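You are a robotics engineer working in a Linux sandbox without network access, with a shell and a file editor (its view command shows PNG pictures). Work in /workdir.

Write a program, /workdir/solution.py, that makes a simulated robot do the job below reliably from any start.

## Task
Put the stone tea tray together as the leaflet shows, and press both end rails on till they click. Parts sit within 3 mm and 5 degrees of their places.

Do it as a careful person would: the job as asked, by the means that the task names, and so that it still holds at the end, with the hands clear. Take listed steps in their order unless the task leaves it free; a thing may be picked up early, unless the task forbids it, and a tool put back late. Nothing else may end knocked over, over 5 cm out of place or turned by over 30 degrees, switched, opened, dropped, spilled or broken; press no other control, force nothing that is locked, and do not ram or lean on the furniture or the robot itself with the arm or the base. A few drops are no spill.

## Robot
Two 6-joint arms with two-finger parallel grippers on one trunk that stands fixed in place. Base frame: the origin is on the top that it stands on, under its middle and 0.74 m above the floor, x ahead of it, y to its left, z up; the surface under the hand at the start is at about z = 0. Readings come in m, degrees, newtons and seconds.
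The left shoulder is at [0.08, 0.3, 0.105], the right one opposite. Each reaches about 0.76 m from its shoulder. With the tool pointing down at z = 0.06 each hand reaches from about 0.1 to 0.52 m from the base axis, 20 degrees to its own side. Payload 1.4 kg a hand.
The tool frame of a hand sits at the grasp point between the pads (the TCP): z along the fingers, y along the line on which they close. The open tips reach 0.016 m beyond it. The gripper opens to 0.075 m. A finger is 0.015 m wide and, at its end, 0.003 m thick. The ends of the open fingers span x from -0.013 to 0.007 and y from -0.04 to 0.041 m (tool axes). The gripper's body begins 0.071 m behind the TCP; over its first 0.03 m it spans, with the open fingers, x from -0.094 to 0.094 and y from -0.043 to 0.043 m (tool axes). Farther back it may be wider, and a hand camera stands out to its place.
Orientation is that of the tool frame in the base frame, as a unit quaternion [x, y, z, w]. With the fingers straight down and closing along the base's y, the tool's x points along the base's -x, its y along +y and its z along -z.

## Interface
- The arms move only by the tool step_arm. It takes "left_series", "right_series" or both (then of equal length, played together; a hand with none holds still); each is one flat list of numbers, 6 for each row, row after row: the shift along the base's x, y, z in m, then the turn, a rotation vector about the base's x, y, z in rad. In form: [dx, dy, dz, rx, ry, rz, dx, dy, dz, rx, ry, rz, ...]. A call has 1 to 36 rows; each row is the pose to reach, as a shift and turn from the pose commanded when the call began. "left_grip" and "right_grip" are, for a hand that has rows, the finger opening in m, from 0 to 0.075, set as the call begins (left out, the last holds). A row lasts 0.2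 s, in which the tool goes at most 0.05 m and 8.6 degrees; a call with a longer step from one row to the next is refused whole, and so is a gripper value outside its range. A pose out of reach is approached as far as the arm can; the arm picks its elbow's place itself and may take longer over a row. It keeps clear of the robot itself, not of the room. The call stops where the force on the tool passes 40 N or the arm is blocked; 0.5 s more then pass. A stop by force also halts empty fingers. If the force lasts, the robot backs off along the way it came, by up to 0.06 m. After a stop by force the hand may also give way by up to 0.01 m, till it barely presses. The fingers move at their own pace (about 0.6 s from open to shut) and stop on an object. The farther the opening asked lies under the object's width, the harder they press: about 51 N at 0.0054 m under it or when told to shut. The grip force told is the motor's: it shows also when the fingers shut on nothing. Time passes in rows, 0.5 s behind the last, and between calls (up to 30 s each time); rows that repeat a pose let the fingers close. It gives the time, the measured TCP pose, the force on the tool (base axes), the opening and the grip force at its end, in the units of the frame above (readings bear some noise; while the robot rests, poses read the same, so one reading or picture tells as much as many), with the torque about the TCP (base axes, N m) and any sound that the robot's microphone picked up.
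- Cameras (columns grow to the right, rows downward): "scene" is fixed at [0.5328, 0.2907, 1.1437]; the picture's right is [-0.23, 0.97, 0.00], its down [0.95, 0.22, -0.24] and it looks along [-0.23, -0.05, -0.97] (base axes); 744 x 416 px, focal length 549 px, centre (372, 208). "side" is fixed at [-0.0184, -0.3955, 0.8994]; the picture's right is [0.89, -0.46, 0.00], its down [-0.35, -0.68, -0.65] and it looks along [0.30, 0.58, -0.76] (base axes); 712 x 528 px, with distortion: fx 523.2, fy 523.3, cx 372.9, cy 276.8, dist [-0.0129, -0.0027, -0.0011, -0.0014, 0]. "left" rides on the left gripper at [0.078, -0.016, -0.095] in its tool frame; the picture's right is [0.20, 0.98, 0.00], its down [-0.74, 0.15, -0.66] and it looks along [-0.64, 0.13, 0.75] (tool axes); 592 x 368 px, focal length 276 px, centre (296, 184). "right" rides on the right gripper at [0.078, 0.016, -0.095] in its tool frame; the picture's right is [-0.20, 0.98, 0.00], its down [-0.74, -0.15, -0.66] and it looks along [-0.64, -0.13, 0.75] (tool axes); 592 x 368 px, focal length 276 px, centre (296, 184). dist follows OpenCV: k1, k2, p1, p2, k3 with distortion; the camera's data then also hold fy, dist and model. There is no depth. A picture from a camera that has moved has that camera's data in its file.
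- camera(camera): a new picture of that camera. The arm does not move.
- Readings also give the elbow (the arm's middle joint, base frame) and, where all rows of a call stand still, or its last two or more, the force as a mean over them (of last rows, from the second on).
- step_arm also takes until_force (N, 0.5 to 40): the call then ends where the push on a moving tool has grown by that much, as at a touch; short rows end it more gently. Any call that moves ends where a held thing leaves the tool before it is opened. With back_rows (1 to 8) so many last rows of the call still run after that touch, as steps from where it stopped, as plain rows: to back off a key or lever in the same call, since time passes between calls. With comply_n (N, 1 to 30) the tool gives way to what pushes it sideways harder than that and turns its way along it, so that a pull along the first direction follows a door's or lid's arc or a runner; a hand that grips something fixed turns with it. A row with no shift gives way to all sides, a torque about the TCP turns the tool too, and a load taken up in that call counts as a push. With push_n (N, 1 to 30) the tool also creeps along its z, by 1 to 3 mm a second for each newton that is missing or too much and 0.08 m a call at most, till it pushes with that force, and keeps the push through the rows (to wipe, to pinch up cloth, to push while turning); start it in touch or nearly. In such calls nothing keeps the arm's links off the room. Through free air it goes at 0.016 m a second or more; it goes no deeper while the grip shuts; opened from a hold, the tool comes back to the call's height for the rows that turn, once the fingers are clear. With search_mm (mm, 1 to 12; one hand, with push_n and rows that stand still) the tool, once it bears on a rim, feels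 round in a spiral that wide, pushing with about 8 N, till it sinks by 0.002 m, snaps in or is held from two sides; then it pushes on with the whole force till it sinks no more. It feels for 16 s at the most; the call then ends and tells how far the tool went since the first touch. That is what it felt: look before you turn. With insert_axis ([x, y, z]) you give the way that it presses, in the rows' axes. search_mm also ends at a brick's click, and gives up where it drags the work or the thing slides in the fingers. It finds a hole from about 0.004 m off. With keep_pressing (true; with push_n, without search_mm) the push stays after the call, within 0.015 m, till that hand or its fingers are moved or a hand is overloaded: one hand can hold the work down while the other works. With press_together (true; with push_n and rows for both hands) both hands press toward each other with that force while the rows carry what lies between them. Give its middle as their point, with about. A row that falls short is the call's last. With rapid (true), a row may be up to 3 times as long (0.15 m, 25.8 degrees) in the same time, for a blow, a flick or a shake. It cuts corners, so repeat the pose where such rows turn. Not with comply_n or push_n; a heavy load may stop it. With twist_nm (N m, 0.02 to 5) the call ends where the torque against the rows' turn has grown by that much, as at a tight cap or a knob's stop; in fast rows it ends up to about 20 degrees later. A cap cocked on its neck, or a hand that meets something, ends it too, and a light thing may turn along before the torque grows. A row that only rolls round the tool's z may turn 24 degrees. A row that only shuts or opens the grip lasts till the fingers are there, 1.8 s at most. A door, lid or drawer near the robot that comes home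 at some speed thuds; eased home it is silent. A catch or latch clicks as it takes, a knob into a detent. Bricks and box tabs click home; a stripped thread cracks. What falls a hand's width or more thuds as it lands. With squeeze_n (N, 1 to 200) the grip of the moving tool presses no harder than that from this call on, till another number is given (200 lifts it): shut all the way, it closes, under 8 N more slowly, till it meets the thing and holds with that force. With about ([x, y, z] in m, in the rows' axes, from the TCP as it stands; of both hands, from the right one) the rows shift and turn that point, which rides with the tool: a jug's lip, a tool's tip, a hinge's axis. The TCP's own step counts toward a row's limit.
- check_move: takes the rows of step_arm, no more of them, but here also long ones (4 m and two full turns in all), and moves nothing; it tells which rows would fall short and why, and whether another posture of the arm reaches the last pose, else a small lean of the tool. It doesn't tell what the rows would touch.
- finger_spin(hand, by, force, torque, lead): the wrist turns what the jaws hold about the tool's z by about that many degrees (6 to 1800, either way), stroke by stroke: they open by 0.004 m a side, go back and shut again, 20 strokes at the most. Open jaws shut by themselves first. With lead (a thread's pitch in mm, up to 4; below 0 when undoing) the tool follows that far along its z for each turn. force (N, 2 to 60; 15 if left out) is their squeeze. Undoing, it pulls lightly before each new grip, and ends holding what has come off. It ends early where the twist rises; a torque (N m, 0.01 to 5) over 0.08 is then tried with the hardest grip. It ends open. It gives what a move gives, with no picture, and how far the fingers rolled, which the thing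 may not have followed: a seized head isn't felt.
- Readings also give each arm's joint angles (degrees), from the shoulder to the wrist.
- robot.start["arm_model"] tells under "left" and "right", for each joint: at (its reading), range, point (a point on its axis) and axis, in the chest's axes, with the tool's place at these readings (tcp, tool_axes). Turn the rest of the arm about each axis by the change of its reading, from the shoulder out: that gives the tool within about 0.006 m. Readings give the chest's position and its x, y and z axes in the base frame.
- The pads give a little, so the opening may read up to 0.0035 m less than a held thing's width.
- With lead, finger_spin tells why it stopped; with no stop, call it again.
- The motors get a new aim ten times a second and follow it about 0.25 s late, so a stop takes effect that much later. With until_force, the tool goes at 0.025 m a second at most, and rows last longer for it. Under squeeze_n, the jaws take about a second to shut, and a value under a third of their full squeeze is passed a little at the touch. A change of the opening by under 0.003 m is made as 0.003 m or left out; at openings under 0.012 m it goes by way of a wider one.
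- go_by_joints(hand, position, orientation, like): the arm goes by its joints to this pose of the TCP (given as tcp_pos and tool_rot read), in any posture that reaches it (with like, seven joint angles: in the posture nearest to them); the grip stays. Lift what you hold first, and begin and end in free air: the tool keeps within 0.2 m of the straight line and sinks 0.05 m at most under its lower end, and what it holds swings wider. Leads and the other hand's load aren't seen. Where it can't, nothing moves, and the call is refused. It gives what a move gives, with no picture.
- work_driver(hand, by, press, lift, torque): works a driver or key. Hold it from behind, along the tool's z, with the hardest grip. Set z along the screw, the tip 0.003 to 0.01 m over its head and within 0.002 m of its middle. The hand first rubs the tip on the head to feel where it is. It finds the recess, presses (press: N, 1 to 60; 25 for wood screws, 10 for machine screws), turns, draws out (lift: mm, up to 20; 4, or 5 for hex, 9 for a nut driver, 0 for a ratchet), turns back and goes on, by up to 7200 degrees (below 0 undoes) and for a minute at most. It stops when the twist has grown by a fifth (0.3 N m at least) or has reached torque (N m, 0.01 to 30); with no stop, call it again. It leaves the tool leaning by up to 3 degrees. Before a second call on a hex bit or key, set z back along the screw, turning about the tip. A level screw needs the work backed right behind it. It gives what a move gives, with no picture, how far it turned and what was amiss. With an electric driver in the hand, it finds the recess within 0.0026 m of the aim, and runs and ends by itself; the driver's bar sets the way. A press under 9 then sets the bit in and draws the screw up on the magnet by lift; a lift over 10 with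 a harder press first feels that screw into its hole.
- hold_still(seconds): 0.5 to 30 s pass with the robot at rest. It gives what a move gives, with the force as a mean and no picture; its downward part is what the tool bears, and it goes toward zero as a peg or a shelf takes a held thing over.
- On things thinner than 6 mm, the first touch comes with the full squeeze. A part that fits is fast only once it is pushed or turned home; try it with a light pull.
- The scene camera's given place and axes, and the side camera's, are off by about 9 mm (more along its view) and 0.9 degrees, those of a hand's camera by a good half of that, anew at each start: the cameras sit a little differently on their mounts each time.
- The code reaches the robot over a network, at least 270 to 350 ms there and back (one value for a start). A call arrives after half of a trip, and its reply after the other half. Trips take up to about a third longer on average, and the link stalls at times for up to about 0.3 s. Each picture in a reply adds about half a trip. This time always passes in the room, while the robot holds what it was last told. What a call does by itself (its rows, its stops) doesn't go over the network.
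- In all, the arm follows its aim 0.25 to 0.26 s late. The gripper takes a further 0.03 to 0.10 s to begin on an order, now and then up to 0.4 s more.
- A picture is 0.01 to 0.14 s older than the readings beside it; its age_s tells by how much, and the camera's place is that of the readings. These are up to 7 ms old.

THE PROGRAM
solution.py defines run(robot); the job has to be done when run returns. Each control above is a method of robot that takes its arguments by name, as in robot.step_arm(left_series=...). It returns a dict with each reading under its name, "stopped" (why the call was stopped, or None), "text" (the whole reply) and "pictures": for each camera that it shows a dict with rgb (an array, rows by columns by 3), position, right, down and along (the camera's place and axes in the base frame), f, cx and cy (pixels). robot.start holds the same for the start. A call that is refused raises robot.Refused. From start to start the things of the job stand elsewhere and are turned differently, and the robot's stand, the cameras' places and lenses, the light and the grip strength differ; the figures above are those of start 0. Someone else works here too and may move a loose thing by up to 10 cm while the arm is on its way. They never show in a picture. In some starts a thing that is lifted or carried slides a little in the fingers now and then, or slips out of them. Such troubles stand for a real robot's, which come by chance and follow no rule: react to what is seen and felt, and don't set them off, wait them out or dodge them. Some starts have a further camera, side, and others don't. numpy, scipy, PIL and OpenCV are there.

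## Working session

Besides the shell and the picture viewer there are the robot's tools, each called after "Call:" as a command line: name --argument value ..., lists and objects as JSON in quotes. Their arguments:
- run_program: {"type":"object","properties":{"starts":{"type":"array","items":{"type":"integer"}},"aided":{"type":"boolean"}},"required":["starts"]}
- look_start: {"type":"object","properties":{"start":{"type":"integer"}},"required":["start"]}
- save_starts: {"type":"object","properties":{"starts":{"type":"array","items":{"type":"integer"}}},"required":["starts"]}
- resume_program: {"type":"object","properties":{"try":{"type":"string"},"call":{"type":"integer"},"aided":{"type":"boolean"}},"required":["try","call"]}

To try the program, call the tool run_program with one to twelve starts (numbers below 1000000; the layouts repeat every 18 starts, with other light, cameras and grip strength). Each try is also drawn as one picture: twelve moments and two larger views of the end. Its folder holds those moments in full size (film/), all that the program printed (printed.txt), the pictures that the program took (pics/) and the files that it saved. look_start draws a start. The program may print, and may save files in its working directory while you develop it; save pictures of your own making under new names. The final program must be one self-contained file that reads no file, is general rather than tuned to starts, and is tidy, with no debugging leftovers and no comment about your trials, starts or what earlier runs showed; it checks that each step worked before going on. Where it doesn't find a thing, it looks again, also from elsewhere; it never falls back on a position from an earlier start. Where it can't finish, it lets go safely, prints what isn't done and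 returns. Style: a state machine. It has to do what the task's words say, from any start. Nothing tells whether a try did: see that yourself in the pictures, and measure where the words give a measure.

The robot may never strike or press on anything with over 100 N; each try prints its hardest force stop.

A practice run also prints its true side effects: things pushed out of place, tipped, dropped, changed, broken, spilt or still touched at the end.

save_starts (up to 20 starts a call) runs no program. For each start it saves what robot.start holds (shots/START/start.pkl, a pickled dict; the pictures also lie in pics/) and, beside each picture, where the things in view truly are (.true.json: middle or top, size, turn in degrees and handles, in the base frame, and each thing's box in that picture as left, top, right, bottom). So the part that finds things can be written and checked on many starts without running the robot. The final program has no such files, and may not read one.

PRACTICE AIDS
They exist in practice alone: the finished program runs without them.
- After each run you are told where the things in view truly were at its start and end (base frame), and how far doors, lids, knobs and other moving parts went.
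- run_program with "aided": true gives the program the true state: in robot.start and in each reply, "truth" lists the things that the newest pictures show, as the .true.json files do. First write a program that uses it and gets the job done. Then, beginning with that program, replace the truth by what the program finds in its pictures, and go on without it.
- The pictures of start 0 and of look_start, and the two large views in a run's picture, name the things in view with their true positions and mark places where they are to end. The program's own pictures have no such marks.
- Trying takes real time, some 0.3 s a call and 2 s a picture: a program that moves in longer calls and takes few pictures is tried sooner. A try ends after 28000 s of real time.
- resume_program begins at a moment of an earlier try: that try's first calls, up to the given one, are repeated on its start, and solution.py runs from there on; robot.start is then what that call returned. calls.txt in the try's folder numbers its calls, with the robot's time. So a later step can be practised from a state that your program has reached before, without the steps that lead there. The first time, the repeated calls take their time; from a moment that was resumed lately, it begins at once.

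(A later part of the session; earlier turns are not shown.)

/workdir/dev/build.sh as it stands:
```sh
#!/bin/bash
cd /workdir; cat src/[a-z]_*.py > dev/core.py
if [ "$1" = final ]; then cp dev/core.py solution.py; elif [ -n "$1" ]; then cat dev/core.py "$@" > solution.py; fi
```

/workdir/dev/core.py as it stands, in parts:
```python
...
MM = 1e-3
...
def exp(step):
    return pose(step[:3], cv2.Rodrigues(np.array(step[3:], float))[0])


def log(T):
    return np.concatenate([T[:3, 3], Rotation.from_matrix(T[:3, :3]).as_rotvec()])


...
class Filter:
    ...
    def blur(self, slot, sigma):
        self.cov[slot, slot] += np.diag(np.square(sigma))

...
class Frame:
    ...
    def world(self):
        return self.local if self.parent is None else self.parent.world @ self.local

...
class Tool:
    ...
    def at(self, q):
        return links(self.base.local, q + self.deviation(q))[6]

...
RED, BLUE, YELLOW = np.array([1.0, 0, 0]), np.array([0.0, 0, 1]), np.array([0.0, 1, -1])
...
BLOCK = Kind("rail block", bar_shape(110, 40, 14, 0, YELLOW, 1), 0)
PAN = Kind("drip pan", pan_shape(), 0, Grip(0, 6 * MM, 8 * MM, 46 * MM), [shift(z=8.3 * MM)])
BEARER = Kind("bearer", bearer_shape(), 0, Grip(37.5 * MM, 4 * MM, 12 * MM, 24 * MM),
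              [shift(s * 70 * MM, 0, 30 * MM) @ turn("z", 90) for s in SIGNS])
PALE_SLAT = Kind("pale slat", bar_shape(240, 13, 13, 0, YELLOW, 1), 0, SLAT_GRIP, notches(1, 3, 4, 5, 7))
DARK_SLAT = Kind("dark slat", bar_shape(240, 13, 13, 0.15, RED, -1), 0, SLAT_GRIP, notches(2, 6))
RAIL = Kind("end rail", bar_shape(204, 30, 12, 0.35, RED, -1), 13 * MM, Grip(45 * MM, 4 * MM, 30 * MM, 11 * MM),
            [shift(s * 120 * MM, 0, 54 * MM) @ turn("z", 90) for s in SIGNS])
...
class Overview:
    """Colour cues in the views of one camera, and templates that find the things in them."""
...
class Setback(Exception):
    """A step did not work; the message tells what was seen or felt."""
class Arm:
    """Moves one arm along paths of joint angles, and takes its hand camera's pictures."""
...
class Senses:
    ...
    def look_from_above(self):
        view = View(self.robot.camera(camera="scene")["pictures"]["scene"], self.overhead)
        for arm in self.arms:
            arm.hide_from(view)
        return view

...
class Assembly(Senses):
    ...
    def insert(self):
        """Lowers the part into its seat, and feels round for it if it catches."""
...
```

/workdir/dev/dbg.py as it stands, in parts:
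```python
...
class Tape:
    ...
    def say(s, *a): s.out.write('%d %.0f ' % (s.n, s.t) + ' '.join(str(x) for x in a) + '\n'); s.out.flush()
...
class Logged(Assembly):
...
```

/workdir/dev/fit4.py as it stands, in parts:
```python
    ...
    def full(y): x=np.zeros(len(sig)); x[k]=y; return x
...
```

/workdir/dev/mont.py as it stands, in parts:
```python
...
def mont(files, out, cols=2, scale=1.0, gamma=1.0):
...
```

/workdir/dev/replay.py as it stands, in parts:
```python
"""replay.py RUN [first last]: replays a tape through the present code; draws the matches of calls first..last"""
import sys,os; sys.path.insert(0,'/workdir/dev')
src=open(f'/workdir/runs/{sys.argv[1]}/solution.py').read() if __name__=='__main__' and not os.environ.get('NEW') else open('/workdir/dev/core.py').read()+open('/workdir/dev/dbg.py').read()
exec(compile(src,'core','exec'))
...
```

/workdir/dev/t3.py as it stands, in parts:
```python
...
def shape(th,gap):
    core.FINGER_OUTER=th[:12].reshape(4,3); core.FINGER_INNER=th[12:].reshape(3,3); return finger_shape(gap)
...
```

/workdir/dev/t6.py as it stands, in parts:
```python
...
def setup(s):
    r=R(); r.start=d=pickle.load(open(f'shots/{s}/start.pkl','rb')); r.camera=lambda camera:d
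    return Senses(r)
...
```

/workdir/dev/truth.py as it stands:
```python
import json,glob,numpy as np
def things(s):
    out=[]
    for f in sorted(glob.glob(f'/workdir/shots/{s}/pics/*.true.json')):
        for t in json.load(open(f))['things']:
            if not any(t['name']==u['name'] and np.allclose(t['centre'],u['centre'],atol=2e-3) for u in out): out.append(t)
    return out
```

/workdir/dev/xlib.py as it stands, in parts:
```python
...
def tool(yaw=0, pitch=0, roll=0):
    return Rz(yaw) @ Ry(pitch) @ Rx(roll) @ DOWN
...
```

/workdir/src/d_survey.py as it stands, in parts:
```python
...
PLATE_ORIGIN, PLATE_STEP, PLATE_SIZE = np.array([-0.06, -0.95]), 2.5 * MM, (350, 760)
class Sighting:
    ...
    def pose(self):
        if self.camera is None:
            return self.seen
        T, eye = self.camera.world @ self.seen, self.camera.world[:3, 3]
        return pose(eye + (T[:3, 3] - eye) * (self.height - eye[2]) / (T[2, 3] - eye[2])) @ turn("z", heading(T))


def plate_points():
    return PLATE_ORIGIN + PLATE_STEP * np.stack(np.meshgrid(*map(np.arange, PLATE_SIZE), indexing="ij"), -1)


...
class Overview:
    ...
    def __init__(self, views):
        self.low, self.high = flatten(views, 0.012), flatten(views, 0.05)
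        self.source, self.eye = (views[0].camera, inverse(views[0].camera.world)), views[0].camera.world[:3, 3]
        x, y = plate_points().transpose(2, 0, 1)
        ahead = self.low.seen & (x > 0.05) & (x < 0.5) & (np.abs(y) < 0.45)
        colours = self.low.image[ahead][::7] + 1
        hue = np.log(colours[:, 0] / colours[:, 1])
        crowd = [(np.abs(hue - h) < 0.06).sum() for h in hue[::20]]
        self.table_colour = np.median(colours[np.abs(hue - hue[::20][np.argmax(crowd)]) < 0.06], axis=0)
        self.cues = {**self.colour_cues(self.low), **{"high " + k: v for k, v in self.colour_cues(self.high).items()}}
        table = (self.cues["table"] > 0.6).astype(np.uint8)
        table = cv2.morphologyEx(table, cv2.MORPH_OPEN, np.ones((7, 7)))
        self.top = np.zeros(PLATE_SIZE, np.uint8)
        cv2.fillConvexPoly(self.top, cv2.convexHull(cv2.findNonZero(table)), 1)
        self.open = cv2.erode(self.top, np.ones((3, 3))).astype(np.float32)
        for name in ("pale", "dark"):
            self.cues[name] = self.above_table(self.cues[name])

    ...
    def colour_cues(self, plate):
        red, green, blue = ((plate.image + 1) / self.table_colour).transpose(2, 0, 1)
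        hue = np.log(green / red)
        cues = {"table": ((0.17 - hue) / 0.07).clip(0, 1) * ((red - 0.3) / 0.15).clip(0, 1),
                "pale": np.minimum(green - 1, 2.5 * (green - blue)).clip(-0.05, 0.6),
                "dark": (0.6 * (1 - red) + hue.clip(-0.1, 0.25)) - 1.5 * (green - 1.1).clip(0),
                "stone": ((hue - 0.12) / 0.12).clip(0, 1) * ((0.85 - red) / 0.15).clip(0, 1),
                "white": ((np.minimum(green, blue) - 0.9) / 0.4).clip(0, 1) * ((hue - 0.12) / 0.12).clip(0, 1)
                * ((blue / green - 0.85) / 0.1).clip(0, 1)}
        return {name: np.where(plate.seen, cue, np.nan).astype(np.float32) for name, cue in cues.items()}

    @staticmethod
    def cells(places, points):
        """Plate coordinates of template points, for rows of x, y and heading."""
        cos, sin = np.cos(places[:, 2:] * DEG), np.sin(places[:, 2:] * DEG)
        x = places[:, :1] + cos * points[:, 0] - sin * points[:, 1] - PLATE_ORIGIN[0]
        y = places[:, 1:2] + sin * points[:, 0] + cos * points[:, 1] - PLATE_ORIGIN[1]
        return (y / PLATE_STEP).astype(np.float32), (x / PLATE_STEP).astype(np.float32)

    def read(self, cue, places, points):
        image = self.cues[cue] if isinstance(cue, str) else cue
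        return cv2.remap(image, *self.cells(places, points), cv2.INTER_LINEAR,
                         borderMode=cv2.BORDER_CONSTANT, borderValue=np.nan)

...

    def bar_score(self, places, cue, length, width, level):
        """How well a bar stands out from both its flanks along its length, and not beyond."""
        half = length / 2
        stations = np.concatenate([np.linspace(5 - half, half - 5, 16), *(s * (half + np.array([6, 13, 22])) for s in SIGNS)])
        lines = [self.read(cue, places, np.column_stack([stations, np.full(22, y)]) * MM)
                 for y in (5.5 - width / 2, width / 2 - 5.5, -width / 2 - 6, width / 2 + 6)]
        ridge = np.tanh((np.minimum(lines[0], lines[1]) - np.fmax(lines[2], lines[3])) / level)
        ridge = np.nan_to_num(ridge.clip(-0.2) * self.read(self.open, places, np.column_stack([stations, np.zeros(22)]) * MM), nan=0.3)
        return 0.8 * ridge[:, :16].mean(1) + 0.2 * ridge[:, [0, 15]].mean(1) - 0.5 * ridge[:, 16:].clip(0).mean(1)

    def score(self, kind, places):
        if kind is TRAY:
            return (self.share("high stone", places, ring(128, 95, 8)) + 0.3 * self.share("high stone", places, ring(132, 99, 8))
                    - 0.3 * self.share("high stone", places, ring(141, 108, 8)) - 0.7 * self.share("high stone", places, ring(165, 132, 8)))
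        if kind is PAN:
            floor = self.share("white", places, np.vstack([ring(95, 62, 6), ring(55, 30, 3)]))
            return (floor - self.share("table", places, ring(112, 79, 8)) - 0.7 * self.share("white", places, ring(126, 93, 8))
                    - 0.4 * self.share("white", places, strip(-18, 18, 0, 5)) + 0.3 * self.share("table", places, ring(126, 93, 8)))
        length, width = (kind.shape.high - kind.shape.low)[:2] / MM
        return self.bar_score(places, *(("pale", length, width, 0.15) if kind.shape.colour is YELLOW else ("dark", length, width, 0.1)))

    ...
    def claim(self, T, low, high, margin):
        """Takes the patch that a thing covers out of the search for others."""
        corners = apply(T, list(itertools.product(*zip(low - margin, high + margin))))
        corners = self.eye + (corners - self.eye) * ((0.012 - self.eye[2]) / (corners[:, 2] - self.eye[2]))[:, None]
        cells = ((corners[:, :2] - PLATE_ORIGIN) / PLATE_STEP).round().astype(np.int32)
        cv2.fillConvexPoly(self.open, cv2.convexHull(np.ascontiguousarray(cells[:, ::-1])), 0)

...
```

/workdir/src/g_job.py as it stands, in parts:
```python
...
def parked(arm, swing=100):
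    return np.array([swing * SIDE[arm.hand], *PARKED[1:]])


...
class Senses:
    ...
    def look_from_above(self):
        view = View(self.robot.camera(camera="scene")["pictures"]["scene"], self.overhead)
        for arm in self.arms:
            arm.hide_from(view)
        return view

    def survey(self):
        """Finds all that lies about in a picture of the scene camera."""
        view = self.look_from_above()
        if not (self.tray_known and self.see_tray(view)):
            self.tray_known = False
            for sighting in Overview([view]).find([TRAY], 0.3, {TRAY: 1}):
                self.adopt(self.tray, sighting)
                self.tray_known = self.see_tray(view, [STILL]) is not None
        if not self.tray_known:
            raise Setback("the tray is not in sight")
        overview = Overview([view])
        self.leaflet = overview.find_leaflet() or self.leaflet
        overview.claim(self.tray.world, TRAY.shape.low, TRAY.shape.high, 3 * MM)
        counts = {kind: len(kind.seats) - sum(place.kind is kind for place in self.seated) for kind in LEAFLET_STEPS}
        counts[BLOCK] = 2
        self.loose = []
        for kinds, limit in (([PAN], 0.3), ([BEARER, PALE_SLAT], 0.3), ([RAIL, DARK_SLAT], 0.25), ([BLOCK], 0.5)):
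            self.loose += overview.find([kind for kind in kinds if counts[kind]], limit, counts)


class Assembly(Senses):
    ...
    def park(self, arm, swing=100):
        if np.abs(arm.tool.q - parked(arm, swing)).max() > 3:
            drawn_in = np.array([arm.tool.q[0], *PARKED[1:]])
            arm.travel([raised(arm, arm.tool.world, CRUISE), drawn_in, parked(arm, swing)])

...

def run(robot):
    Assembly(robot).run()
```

View /workdir/viz/a.png

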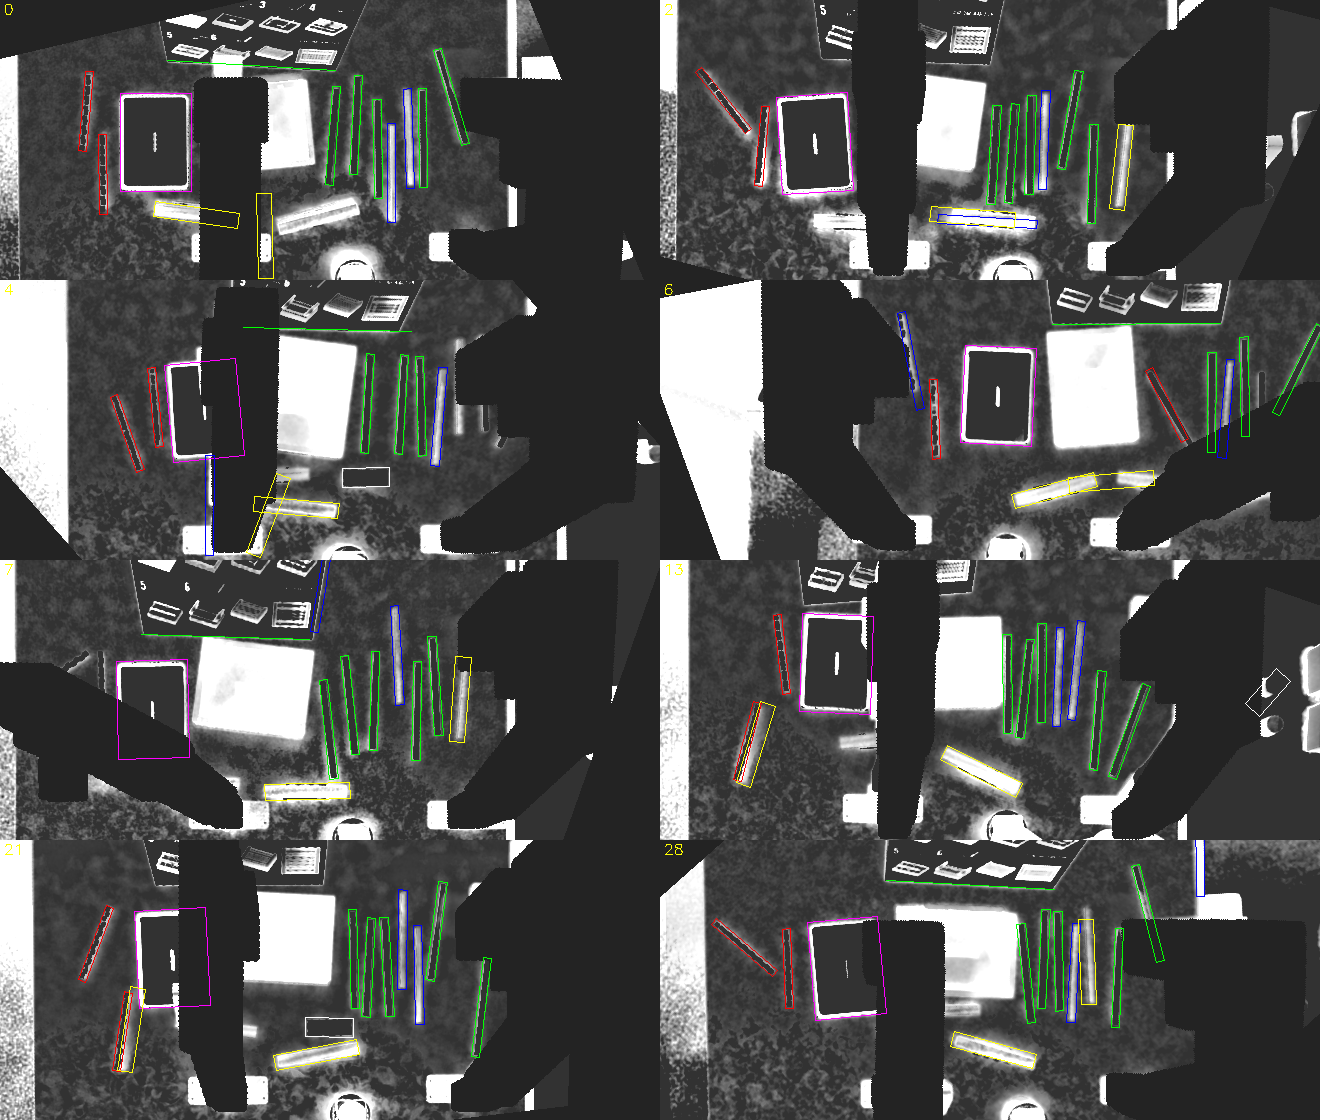

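```bash
cd /workdir; cat > /tmp/h.py <<'E'
import sys; sys.path.insert(0,'/workdir/dev')
from t6 import *
rows=[]
for s in (0,2,7,13,28,24):
    A=setup(s); o=Overview([A.look_from_above()]); r,g,b=((o.low.image+1)/o.table_colour).transpose(2,0,1)
    cut=lambda im:np.ascontiguousarray(im[50:230,(230 if s!=24 else 90):(470 if s!=24 else 330)][::-1,::-1])
    G=lambda x:cut(cv2.cvtColor((x*500+80).clip(0,255).astype('u1'),cv2.COLOR_GRAY2BGR))
    rows+=[cut((255*(o.low.image[...,::-1].clip(0,255)/255)**.7).astype('u1')),G(np.log(g/r)),G(np.log(b/g))]
mont(rows,'/workdir/viz/a.png',6)
E
python3 /tmp/h.py
```

```text
(no output)
```

View /workdir/viz/a.png

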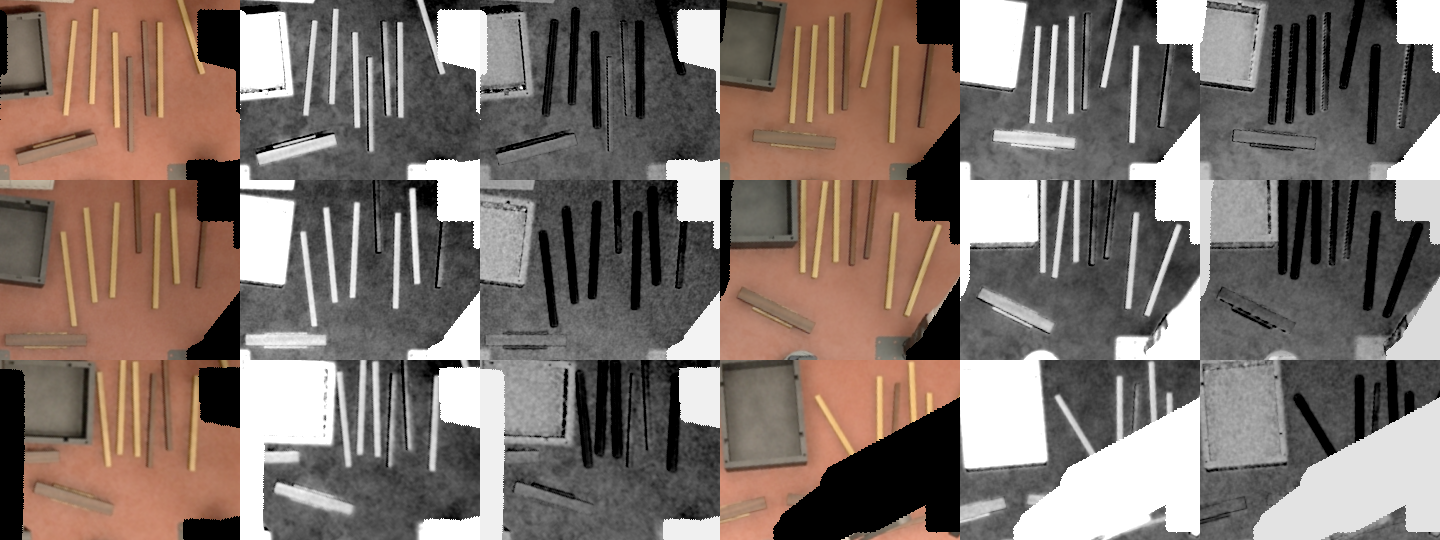

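```bash
cd /workdir; python3 - <<'E'
p='/workdir/src/d_survey.py'; s=open(p).read()
s=s.replace('''"dark": (0.6 * (1 - red) + hue.clip(-0.1, 0.25)) - 1.5 * (green - 1.1).clip(0),''','''"dark": 0.5 * (0.8 - red).clip(0) + hue.clip(-0.1, 0.25) - 3 * (np.minimum(red, green / 1.1) - 1).clip(0),''')
a=s.index('    def bar_score'); b=s.index('    def score(')
s=s[:a]+'''    def bar_score(self, places, cue, length, width):
        """How well a bar stands out from both its flanks along its length, and not beyond."""
        beyond = length / 2 + np.array([8, 15, 22])
        stations = np.concatenate([np.linspace(5 - length / 2, length / 2 - 5, 16), beyond, -beyond])
        one, other, *flanks, free = (
            self.read(image, places, np.column_stack([stations, np.full(len(stations), y)]) * MM)
            for image, y in ((cue, 5 - width / 2), (cue, width / 2 - 5), (cue, -width / 2 - 8), (cue, width / 2 + 8), (self.open, 0)))
        ridge = (np.minimum(one, other) - np.fmax(*flanks).clip(0)) / (np.maximum(one, other) + 0.06)
        ridge = np.nan_to_num(1.3 * ridge.clip(-0.15) * free, nan=0.25)
        return 0.8 * ridge[:, :16].mean(1) + 0.2 * ridge[:, [0, 15]].mean(1) - 0.6 * ridge[:, 16:].clip(0).mean(1)

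'''+s[b:]
s=s.replace('''return self.bar_score(places, *(("pale", length, width, 0.15) if kind.shape.colour is YELLOW else ("dark", length, width, 0.1)))''','''return self.bar_score(places, "pale" if kind.shape.colour is YELLOW else "dark", length, width)''')
open(p,'w').write(s)
E
dev/build.sh; python3 dev/t6.py $(seq 18 35) > /tmp/b & sleep 5; CUE=dark python3 dev/t6.py $(seq 0 17); wait; cat /tmp/b
```

```text
0 3s L  drip: 129 bear: 115 114 pale: 118 117 113 111 108 dark: 91 77 end : 44!130 42 rail:
1 3s L  drip: 88 bear: 114 114 pale: 118 118 117 117 116 dark: 76 63 end : 48 40!204 rail:
2 5s NOLEAF  drip: 130 bear: 116 112 pale: 118 118 118 118 118 dark: 77 65 end : 41!573 41!513 rail: 50!539
3 4s NOLEAF  drip: 123 bear: 116 114 pale: 118 117 116 112 97 dark: 76 76 end : 38!120 37!422 rail: 108
4 3s L  drip: 56 bear: 115 110 pale: 118 118 117 dark: 78 47!483 end : 35!490 35!210 rail: 107
5 3s L  drip: bear: 110 97 pale: 117 115 112 108 68 dark: 88 67!370 end : 54!46 44 rail:
6 3s L  drip: 130 bear: 111!694 109!584 pale: 83 81 76!598 dark: 59 53!802 end : 42 41 rail:
7 3s L  drip: 68 bear: pale: 118 118 117 116 116 dark: 83 56 end : 33!115 32!245 rail:
8 3s L  drip: 76 bear: 114 114 pale: 118 118 118 114 109 dark: 78 55 end : 45!641 41!73 rail:
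9 3s NOLEAF  drip: 91 bear: 109 109 pale: 118 118 118 117 92 dark: 76 68 end : 57!581 54!79 rail: 59!128 55!435
10 3s L  drip: 65 bear: 115 112 pale: 118 118 117 114 dark: 89 89 end : 59 35!282 rail:
11 3s L  drip: 32 bear: 111 110 pale: 116 110 110 107 72 dark: 47!868 38!279 end : 60 42!604 rail:
12 4s L  drip: 47!1000 bear: 113 109 pale: 118 118 118 116 70 dark: 86!646 80 end : 42 41 rail: 102
13 6s NOLEAF  drip: 109 bear: 117 114 pale: 118 118 117 114 113 dark: 81 69 end : 72!962 46!546 rail: 64!926 54!747
14 3s L  drip: bear: 114 112 pale: 118 118 117 81 dark: 91 83!651 end : 53!206 48!124 rail:
15 3s L  drip: 112 bear: 114 109 pale: 118 117 117 114 64 dark: 94 90 end : 58 37!167 rail:
16 5s L  drip: 50!1000 bear: 103 96 pale: 112 112 111 110 107 dark: 77!669 67 end : 45!44 33!154 rail: 101
17 4s NOLEAF  drip: 90 bear: 113 111 pale: 118 117 115 114 70!48 dark: 77 73 end : 35!75 33!168 rail:
18 4s NOLEAF  drip: 118 bear: 117 116 pale: 118 117 117 116 dark: 79 62!582 end : 48!375 44!30 rail:
19 5s L  drip: 56!1000 bear: 112 107 pale: 118 116 116 113 113 dark: 88!670 79 end : 63!1000 54 rail:
20 4s L  drip: 130 bear: 117 114 pale: 118 118 117 117 117 dark: 83 68!277 end : 47!765 rail:
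21 4s NOLEAF  drip: 68 bear: 117 112 pale: 118 118 118 110 103 dark: 92 85 end : 41!24 40!106 rail: 114
22 3s L  drip: bear: 116 114 pale: 117 117 116 dark: 86 84!671 end : 55!227 52 rail: 110
23 3s L  drip: 87 bear: 116 106 pale: 117 117 113 101 74 dark: 91 40!620 end : 39!217 36 rail:
24 3s L  drip: 130 bear: 110 95!581 pale: 77 73 70 64!693 dark: 49 48!139 end : 48!157 46!411 rail:
25 5s L  drip: 124 bear: 112 pale: 118 117 116 115 111 dark: 90 50!285 end : 60 58!943 rail:
26 5s NOLEAF  drip: 121 bear: 113 113 pale: 117 116 116 115 109 dark: 66 49 end : 81 70!1000 rail: 67!975 52
27 3s L  drip: 85 bear: 111!927 111 pale: 118 118 118 118 85!697 dark: 81 70 end : 42!74 32!158 rail: 73!335
28 4s L  drip: 74 bear: 113 111 pale: 117 116 112 109 61 dark: 85 82 end : 59 38 rail:
29 5s L  drip: 93 bear: 109 107 pale: 116 112 108 108 dark: 46 39!410 end : 43 36!248 rail: 50!857
30 5s NOLEAF  drip: 96 bear: 113 112 pale: 118 118 118 115 64 dark: 80 76 end : 36!206 34!530 rail: 108
31 3s L  drip: bear: 101 pale: 118 118 114 110 dark: 87 82 end : 48 46 rail: 79!159
32 4s L  drip: 40!1000 bear: 108 101 pale: 117 114 109 66 dark: 88 80 end : 58 40 rail:
33 4s L  drip: 46!1000 bear: 113 91!720 pale: 118 118 116 69!552 64 dark: 85!703 84 end : 39 35!207 rail:
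34 4s L  drip: 129 bear: 115 111 pale: 118 118 117 116 114 dark: 83 74 end : 44!34 39!485 rail: 111
35 4s NOLEAF  drip: 130 bear: 117 115 pale: 118 117 116 115 113 dark: 88 77 end : 51!81 42!395 rail:
```

```bash
cd /workdir; CUE=dark python3 dev/t6.py 2 3 6 9 11 20 >/dev/null; cp viz/a.png viz/b.png;  python3 dev/t6.py 2 3 6 9 11 20 >/dev/null; python3 - <<'E'
import cv2,numpy as np
a=cv2.imread('/workdir/viz/a.png');b=cv2.imread('/workdir/viz/b.png')
cv2.imwrite('/workdir/viz/a.png',np.vstack([b[:560],a[:560]]))
E
```

```text
(no output)
```

View /workdir/viz/a.png

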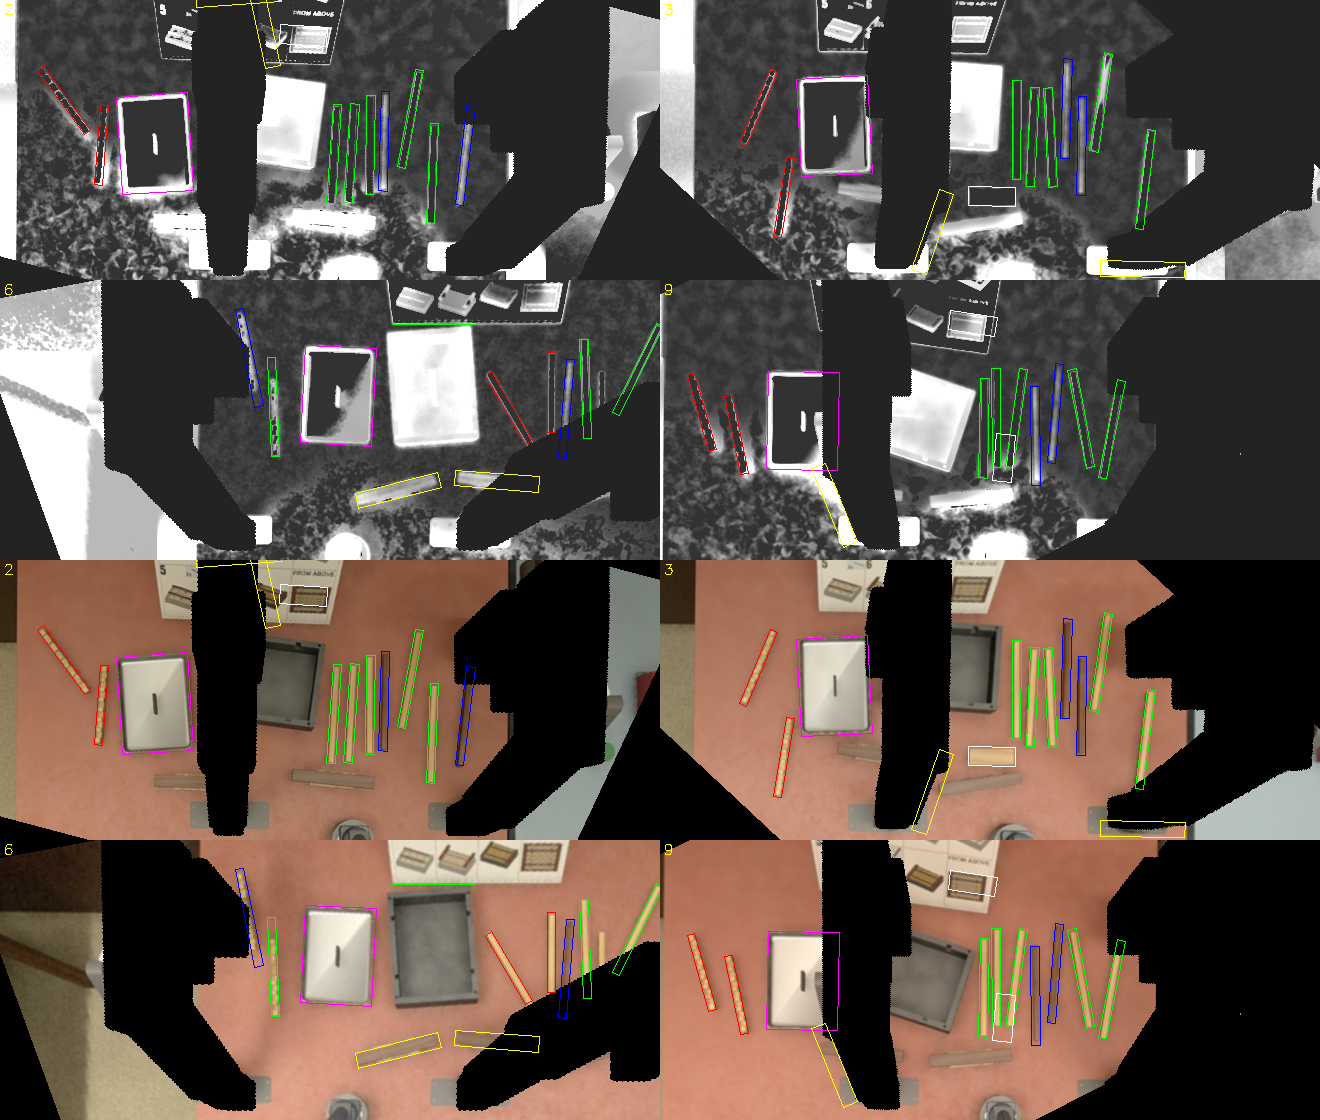

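```bash
cd /workdir; python3 - <<'E'
p='/workdir/src/d_survey.py'; s=open(p).read()
a=s.index('        x, y = plate_points().transpose(2, 0, 1)'); b=s.index('    @staticmethod')
s=s[:a]+'''        bare, self.table_colour = self.bare_table()
        self.cues = {**self.colour_cues(self.low), "stone": self.colour_cues(self.high)["stone"]}
        _, labels, stats, _ = cv2.connectedComponentsWithStats(cv2.morphologyEx(bare, cv2.MORPH_OPEN, np.ones((7, 7))))
        large = np.flatnonzero(stats[1:, cv2.CC_STAT_AREA] > 0.15 * stats[1:, cv2.CC_STAT_AREA].max(initial=0)) + 1
        if not len(large):
            raise Setback("the table is not in sight")
        self.top = np.zeros(PLATE_SIZE, np.uint8)
        cv2.fillConvexPoly(self.top, cv2.convexHull(cv2.findNonZero(np.isin(labels, large).astype(np.uint8))), 1)
        self.open = cv2.erode(self.top, np.ones((3, 3))).astype(np.float32)
        for foot in ((0, 0, 0.02), (0.06, 0.3, 0), (0.06, -0.3, 0)):
            self.claim(pose(foot), -np.array([0.04, 0.1 if foot[1] else 0.04, 0]), np.array([0.04, 0.1 if foot[1] else 0.04, 0]), 0)

    def bare_table(self):
        """Where the table is bare, and its colour everywhere, as light and soft shadows shade it."""
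        x, y = plate_points().transpose(2, 0, 1)
        logs = np.log(self.low.image + 1)
        tints = cv2.blur(np.diff(logs, axis=-1), (3, 3))
        ahead = self.low.seen & (x > 0.05) & (x < 0.5) & (np.abs(y) < 0.45)
        samples = tints[ahead][::7]
        crowd = [(np.abs(samples - tint).max(1) < 0.06).sum() for tint in samples[::20]]
        bare = self.low.seen & (np.abs(tints - samples[::20][np.argmax(crowd)]).max(-1) < 0.09)
        level = np.median(logs[bare & ahead], axis=0)
        bare &= logs[..., 0] > level[0] - 1
        for _ in range(3):
            for radius, trust in ((51, 1e-3), (21, 0.05)):
                near = [cv2.blur(cv2.blur(field.astype(np.float32), (radius, radius)), (radius, radius))
                        for field in (logs * bare[..., None], bare)]
                level = (near[0] + trust * level) / (near[1][..., None] + trust)
            bare = self.low.seen & (np.abs(tints - np.diff(level, axis=-1)).max(-1) < 0.06) & (np.abs(logs - level)[..., 0] < 0.25)
        return bare.astype(np.uint8), np.exp(level)

    def colour_cues(self, plate):
        red, green, blue = ((plate.image + 1) / self.table_colour).transpose(2, 0, 1)
        hue = np.log(green / red)
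        grey = ((hue - 0.12) / 0.12).clip(0, 1)
        cues = {"table": ((0.17 - hue) / 0.07).clip(0, 1) * ((red - 0.3) / 0.15).clip(0, 1),
                "pale": np.minimum(green - 1, 2.5 * (green - blue)).clip(-0.05, 0.6),
                "dark": (0.5 * (0.85 - red).clip(0) + hue.clip(-0.1, 0.25) - 3 * (green - 1.15).clip(0)).clip(-0.02),
                "stone": grey * ((0.85 - red) / 0.15).clip(0, 1),
                "white": grey * ((np.minimum(green, blue) - 0.9) / 0.4).clip(0, 1) * ((blue / green - 0.85) / 0.1).clip(0, 1)}
        return {name: np.where(plate.seen, cue, np.nan).astype(np.float32) for name, cue in cues.items()}

'''+s[b:]
s=s.replace('"high stone"','"stone"')
open(p,'w').write(s)
E
dev/build.sh; python3 dev/t6.py $(seq 18 35) > /tmp/b & sleep 5; python3 dev/t6.py $(seq 0 17); wait; cat /tmp/b; CUE=dark python3 dev/t6.py 2 3 6 9 11 20 16 29 >/dev/null
```

```text
0 3s L  drip: 125 bear: 116 113 pale: 118 117 117 116 116 dark: 94 78 end : 60 33 rail:
1 3s L  drip: 87 bear: 116 116 pale: 118 118 118 117 116 dark: 71 61 end : 65 63 rail:
2 2s L  drip: 130 bear: 116 116 pale: 118 118 118 118 116 dark: 87 65 end : 80 52 rail:
3 3s NOLEAF  drip: 121 bear: 117 117 pale: 118 117 117 116 96 dark: 71 70 end : 82 43 rail: 108
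4 3s L  drip: 55 bear: 117 116 pale: 117 117 116 dark: 75 41!617 end : 59!55 41 rail: 108
5 3s L  drip: 39!408 bear: 112 110 pale: 117 117 117 116 67 dark: 84 48!411 end : 77 44 rail:
6 3s L  drip: 129 bear: 113 110!695 pale: 91 82 82 68!677 dark: 55 end : 73 43 rail:
7 3s L  drip: 66 bear: pale: 118 118 118 118 118 dark: 81 56 end : 78 28!180 rail:
8 2s L  drip: 75 bear: 116 116 pale: 118 118 118 118 117 dark: 72 55 end : 82 74 rail: 104!229
9 3s NOLEAF  drip: 91 bear: 116 114 pale: 118 118 118 118 92 dark: 90 77 end : 83 45!56 rail:
10 2s L  drip: 65 bear: 116 115 pale: 118 118 117 116 dark: 85 84 end : 88 58 rail:
11 3s L  drip: 32 bear: 111 108 pale: 114 114 113 112 69 dark: 29!804 26!94 end : 71 rail:
12 3s L  drip: 37 bear: 117 116 pale: 118 117 117 114 70 dark: 86 71 end : 52 41 rail: 111
13 3s NOLEAF  drip: 110 bear: 116 115 pale: 118 118 116 116 113 dark: 76 66 end : 72 40 rail:
14 3s L  drip: bear: 116 115 pale: 118 118 117 82 dark: 91!651 84 end : 84 45 rail:
15 3s L  drip: 110 bear: 116 116 pale: 117 117 117 117 65 dark: 93 88 end : 81 36!57 rail:
16 3s L  drip: 48!350 bear: 107 105 pale: 116 115 114 113 113 dark: 81!669 69 end : 80 38 rail: 108
17 3s NOLEAF  drip: 90 bear: 116 115 pale: 118 118 118 117 dark: 88 83 end : 81 38!538 rail:
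18 3s NOLEAF  drip: 118 bear: 117 116 pale: 118 118 118 117 dark: 84 76 end : 79 44 rail:
19 3s L  drip: 70 bear: 112 111 pale: 118 118 116 116 114 dark: 75 59 end : 68 56 rail:
20 3s L  drip: 130 bear: 117 116 pale: 118 118 118 117 117 dark: 85 83 end : 78 52 rail:
21 3s NOLEAF  drip: 68 bear: 116 116 pale: 118 118 118 116 68!94 dark: 85 79 end : 88 31!473 rail: 112
22 2s L  drip: bear: 118 116 pale: 118 117 117 dark: 84 79!672 end : 92 53 rail: 111
23 2s L  drip: 82 bear: 117 115 pale: 118 118 118 115 74 dark: 89 41!611 end : 74 rail:
24 3s L  drip: 129 bear: 116 115 pale: 82 77 75 68 dark: 59!102 48 end : 74 30!174 rail:
25 3s L  drip: 98 bear: 114 92 pale: 117 117 116 116 116 dark: 86 53 end : 64 63 rail:
26 3s NOLEAF  drip: 128 bear: 117 116 pale: 117 117 116 116 116 dark: 64 49 end : 87 69 rail: 58!226 53
27 2s L  drip: 85 bear: 116 114 pale: 118 118 118 118 87 dark: 90 82 end : 86 31!107 rail:
28 3s L  drip: 62 bear: 114 114 pale: 115 115 113 109 68 dark: 85 77 end : 77 29!147 rail:
29 3s L  drip: 79 bear: 113 112 pale: 113 111 111 110 dark: 45 28!547 end : 56 41 rail:
30 3s NOLEAF  drip: 96 bear: 117 116 pale: 118 118 118 117 64 dark: 85 73 end : 61 33!399 rail: 112
31 2s L  drip: bear: 108 pale: 118 117 117 112 dark: 83 75 end : 76 45 rail:
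32 2s L  drip: bear: 109 107 pale: 117 117 117 68 dark: 84 84 end : 65 46 rail:
33 3s L  drip: bear: 115 96!716 pale: 117 117 117 68!546 64 dark: 90!703 79 end : 82 39!65 rail:
34 3s L  drip: 130 bear: 116 116 pale: 118 118 118 117 116 dark: 85 74 end : 85 30!102 rail: 113
35 3s NOLEAF  drip: 129 bear: 117 116 pale: 118 118 118 115 112 dark: 89 89 end : 60 40 rail:
```

View /workdir/viz/a.png

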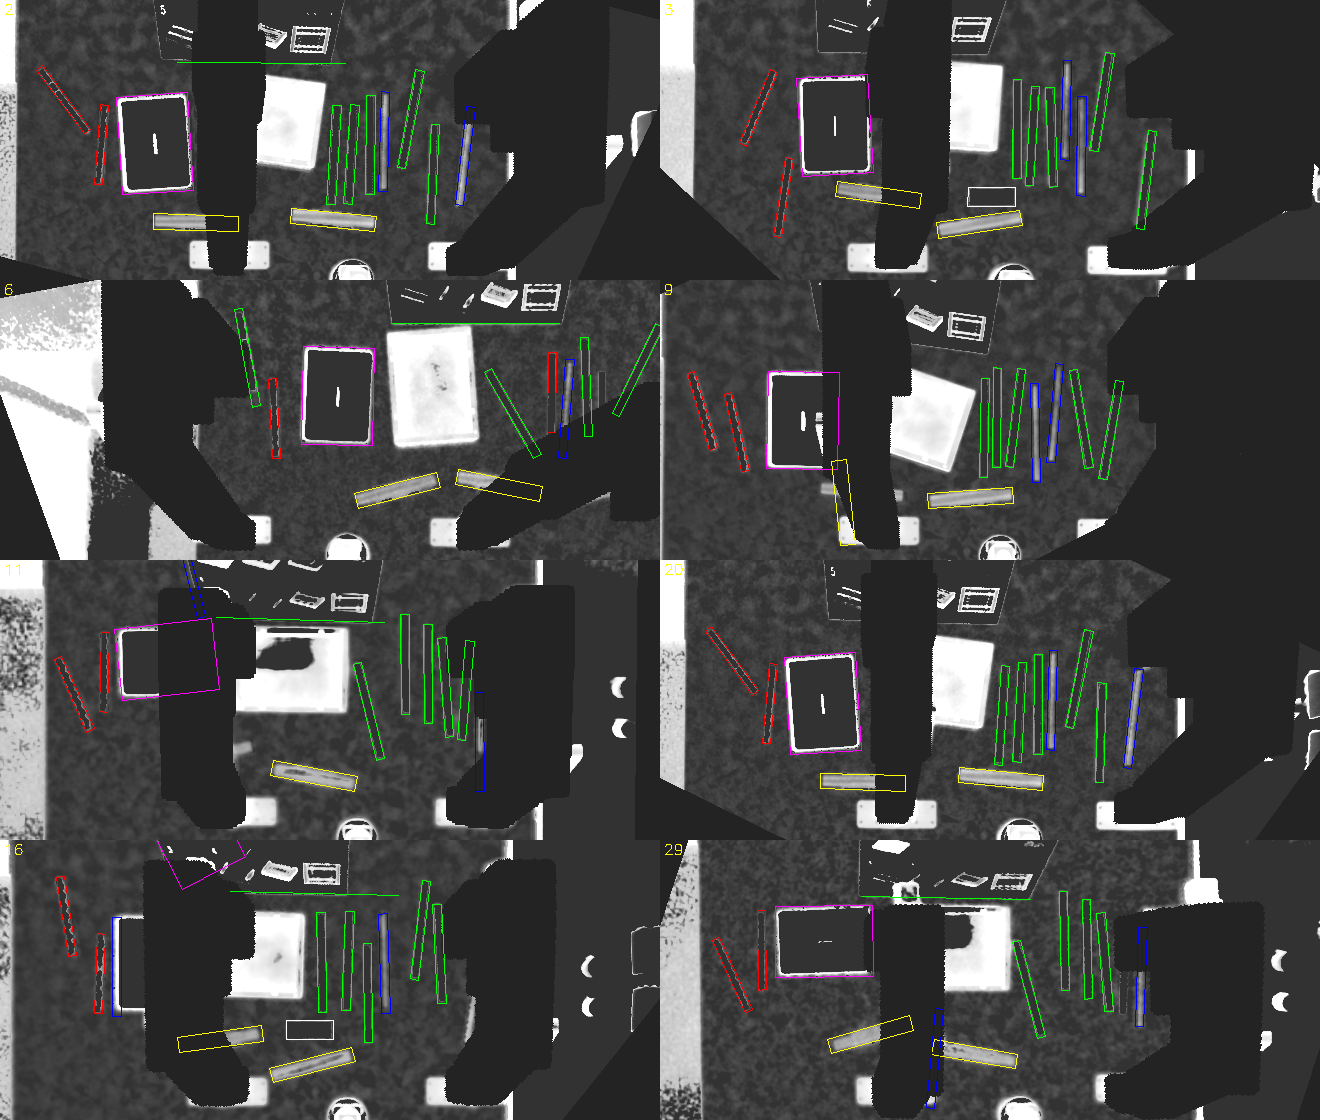

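```bash
cd /workdir; python3 - <<'E'
p='/workdir/src/d_survey.py'; s=open(p).read()
s=s.replace('''        cues = {"table"''','''        pale = np.minimum(green - 1, 2.5 * (green - blue)).clip(-0.05, 0.6)
        too_light = np.maximum(pale - 0.12, green - 1.4).clip(0)
        cues = {"table"''')
s=s.replace('''"pale": np.minimum(green - 1, 2.5 * (green - blue)).clip(-0.05, 0.6),''','''"pale": pale,''').replace("3 * (green - 1.15).clip(0))","3 * too_light)")
open(p,'w').write(s)
p='/workdir/src/g_job.py'; s=open(p).read()
s=s.replace("(([PAN], 0.3), ([BEARER, PALE_SLAT], 0.3), ([RAIL, DARK_SLAT], 0.25), ([BLOCK], 0.5))","(([PAN], 0.5), ([BEARER, PALE_SLAT], 0.45), ([RAIL, DARK_SLAT], 0.35), ([BLOCK], 0.7))")
s=s.replace('''        for arm in self.arms:
            self.park(arm)
        self.kind = None
        self.survey()''','''        for arm in self.arms:
            self.park(arm, (100, 140, 60)[self.setbacks // 2 % 3])
        self.kind = None
        self.survey()''')
s=s.replace('''        if np.abs(arm.tool.q - parked(arm, swing)).max() > 3:''','''        if np.abs(arm.tool.q - parked(arm, swing)).max() > 3:''')
open(p,'w').write(s)
p='/workdir/dev/dbg.py'; s=open(p).read()
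s=s.replace('''def run(robot):''','''_glide = Arm.glide
def _logged_glide(a, goal, *x, **k):
    q0, T = a.tool.q, a.tool.at(goal); T0 = a.tool.world
    try: _glide(a, goal, *x, **k)
    finally: a.robot.say('      glide', ((T[:3, 3] - T0[:3, 3]) * 1e3).round(1), 'miss', ((a.tool.world[:3, 3] - T[:3, 3]) * 1e3).round(1), 'dq', (goal - q0).round(1), 'err', a.tool.q - goal)
Arm.glide = _logged_glide
def run(robot):''')
open(p,'w').write(s)
E
cat > /tmp/stop.py <<'E'
Logged.STOP = staticmethod(lambda s, name: s.setbacks > 3)
E
dev/build.sh dev/dbg.py /tmp/stop.py
```

```text
(no output)
```

Call:
run_program --starts '[2,5,11]' --aided true

```text
start 2: the program ran to its end; ended at 954 s after 417 calls; force stops 0; side effects: none; picture: runs/013_start2/film.png
truly, at the start (base frame, m): stone tea tray middle [0.389, 0.217, 0.027], turned -97.0 degrees; drip pan middle [0.336, 0.488, 0.01], turned 4.0 degrees; notched bearer middle [0.332, 0.621, 0.01], turned -95.0 degrees; notched bearer middle [0.44, 0.713, 0.01], turned -53.0 degrees; pale slat middle [0.315, -0.002, 0.007], turned -3.0 degrees; dark slat middle [0.346, -0.086, 0.007], turned -1.0 degrees; pale slat middle [0.311, 0.041, 0.007], turned -3.0 degrees; pale slat middle [0.265, -0.204, 0.007], turned -2.0 degrees; pale slat middle [0.336, -0.048, 0.007], turned 0.0 degrees; dark slat middle [0.303, -0.287, 0.007], turned 174.0 degrees; pale slat middle [0.4, -0.149, 0.007], turned -10.0 degrees; end rail middle [0.14, 0.384, 0.015], turned -2.0 degrees; end rail middle [0.15, 0.044, 0.015], turned -5.0 degrees; tea tray leaflet middle [0.643, 0.259, 0.133], turned -92.0 degrees; rail block middle [0.14, 0.384, 0.007], turned -92.0 degrees; yellow tea caddy middle [0.32,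 -0.62, 0.017], turned -90.0 degrees
truly, at the end (base frame, m): stone tea tray middle [0.389, 0.217, 0.027], turned -97.0 degrees; drip pan middle [0.387, 0.215, 0.018], turned -97.0 degrees; notched bearer middle [0.397, 0.287, 0.04], turned -97.0 degrees; notched bearer middle [0.379, 0.147, 0.04], turned -97.0 degrees; pale slat middle [0.413, 0.213, 0.048], turned -97.0 degrees; dark slat middle [0.438, 0.21, 0.048], turned -97.0 degrees; pale slat middle [0.463, 0.206, 0.048], turned -97.0 degrees; pale slat middle [0.363, 0.22, 0.048], turned 83.0 degrees; pale slat middle [0.388, 0.217, 0.048], turned -97.0 degrees; dark slat middle [0.339, 0.223, 0.048], turned -97.0 degrees; pale slat middle [0.314, 0.226, 0.048], turned 83.0 degrees; end rail middle [0.14, 0.384, 0.015], turned -2.0 degrees; end rail middle [0.404, 0.336, 0.056], turned 83.0 degrees; rail block middle [0.14, 0.384, 0.007], turned -92.0 degrees; green tea caddy middle [0.22, -0.62, 0.017], turned -90.0 degrees; rail block middle [0.15, 0.044, 0.007], turned -95.0 degrees
approach: the left arm has no clear way
choose: no end rail is in sight
choose: no end rail is in sight
approach: the left arm has no clear way
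approach: the left arm has no clear way

start 5: the program ran to its end; ended at 482 s after 211 calls; force stops 0; side effects: dt slat0 is still touched; dt slat2 is still touched; picture: runs/013_start5/film.png
truly, at the start (base frame, m): stone tea tray middle [0.387, 0.176, 0.027], turned -90.0 degrees; drip pan middle [0.398, 0.428, 0.01], turned 0.0 degrees; notched bearer middle [0.469, 0.573, 0.01], turned -99.0 degrees; notched bearer middle [0.244, 0.636, 0.01], turned 148.0 degrees; pale slat middle [0.39, -0.051, 0.007], turned 5.0 degrees; dark slat middle [0.452, -0.356, 0.007], turned 156.0 degrees; pale slat middle [0.365, 0.012, 0.007], turned -2.0 degrees; pale slat middle [0.364, -0.274, 0.007], turned -1.0 degrees; pale slat middle [0.356, -0.13, 0.007], turned 6.0 degrees; dark slat middle [0.37, -0.177, 0.007], turned 0.0 degrees; pale slat middle [0.495, -0.218, 0.007], turned -174.0 degrees; end rail middle [0.206, 0.297, 0.015], turned 24.0 degrees; end rail middle [0.154, 0.055, 0.015], turned 0.0 degrees; rail block middle [0.206, 0.297, 0.007], turned -66.0 degrees; tea tray leaflet middle [0.64, 0.297, 0.133], turned -88.0 degrees; rail block middle [0.154, 0.055, 0.007], turned -90.0 degrees
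truly, at the end (base frame, m): stone tea tray middle [0.387, 0.176, 0.027], turned -90.0 degrees; drip pan middle [0.386, 0.173, 0.018], turned -90.0 degrees; notched bearer middle [0.387, 0.105, 0.04], turned -91.0 degrees; notched bearer middle [0.388, 0.245, 0.04], turned 89.0 degrees; pale slat middle [0.464, 0.175, 0.065], turned -89.0 degrees; dark slat middle [0.452, -0.356, 0.007], turned 156.0 degrees; pale slat middle [0.465, 0.175, 0.052], turned -92.0 degrees; pale slat middle [0.364, -0.274, 0.007], turned -1.0 degrees; pale slat middle [0.356, -0.13, 0.007], turned 6.0 degrees; dark slat middle [0.37, -0.177, 0.007], turned 0.0 degrees; pale slat middle [0.495, -0.218, 0.007], turned -174.0 degrees; end rail middle [0.206, 0.297, 0.015], turned 24.0 degrees; end rail middle [0.154, 0.055, 0.015], turned 0.0 degrees; tea tray leaflet middle [0.64, 0.297, 0.133], turned -88.0 degrees; rail block middle [0.206, 0.297, 0.007], turned -66.0 degrees; rail block middle [0.154, 0.055, 0.007], turned -90.0 degrees
inspect: the pale slat lies 12 mm off its seat
insert: the pale slat stays 16 mm above its seat
insert: the pale slat stays 16 mm above its seat
insert: the pale slat stays 15 mm above its seat

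start 11: the program ran to its end; ended at 881 s after 359 calls; force stops 0; side effects: dt slat3 is still touched; picture: runs/013_start11/film.png
truly, at the start (base frame, m): stone tea tray middle [0.414, 0.16, 0.027], turned -91.0 degrees; drip pan middle [0.437, 0.476, 0.01], turned -89.0 degrees; notched bearer middle [0.358, 0.709, 0.01], turned 114.0 degrees; notched bearer middle [0.414, 0.633, 0.01], turned 90.0 degrees; pale slat middle [0.317, -0.031, 0.007], turned 14.0 degrees; dark slat middle [0.331, -0.313, 0.007], turned -2.0 degrees; pale slat middle [0.409, -0.18, 0.007], turned 0.0 degrees; pale slat middle [0.368, -0.271, 0.007], turned -3.0 degrees; pale slat middle [0.434, -0.122, 0.007], turned 1.0 degrees; dark slat middle [0.38, -0.39, 0.007], turned -12.0 degrees; pale slat middle [0.377, -0.223, 0.007], turned 5.0 degrees; end rail middle [0.203, 0.357, 0.015], turned 14.0 degrees; end rail middle [0.151, 0.105, 0.015], turned -10.0 degrees; rail block middle [0.203, 0.357, 0.007], turned -76.0 degrees; tea tray leaflet middle [0.643, 0.171, 0.133], turned -92.0 degrees; rail block middle [0.151, 0.105, 0.007], turned -100.0 degrees
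truly, at the end (base frame, m): stone tea tray middle [0.414, 0.16, 0.027], turned -91.0 degrees; drip pan middle [0.413, 0.157, 0.018], turned 89.0 degrees; notched bearer middle [0.414, 0.089, 0.04], turned 89.0 degrees; notched bearer middle [0.416, 0.23, 0.039], turned 89.0 degrees; pale slat middle [0.489, 0.158, 0.048], turned -91.0 degrees; dark slat middle [0.331, -0.313, 0.007], turned -2.0 degrees; pale slat middle [0.44, 0.159, 0.047], turned 89.0 degrees; pale slat middle [0.391, 0.159, 0.061], turned 89.0 degrees; pale slat middle [0.39, 0.16, 0.047], turned 89.0 degrees; dark slat middle [0.38, -0.39, 0.007], turned -12.0 degrees; pale slat middle [0.414, 0.159, 0.047], turned 89.0 degrees; end rail middle [0.203, 0.357, 0.015], turned 14.0 degrees; end rail middle [0.151, 0.105, 0.015], turned -10.0 degrees; tea tray leaflet middle [0.643, 0.171, 0.133], turned -92.0 degrees; rail block middle [0.151, 0.105, 0.007], turned -100.0 degrees; rail block middle [0.203, 0.357, 0.007], turned -76.0 degrees
approach: the pale slat is not under the hand
inspect: the pale slat lies 9 mm off its seat
insert: the pale slat stays 10 mm above its seat
insert: the pale slat stays 10 mm above its seat
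insert: the pale slat stays 10 mm above its seat
```

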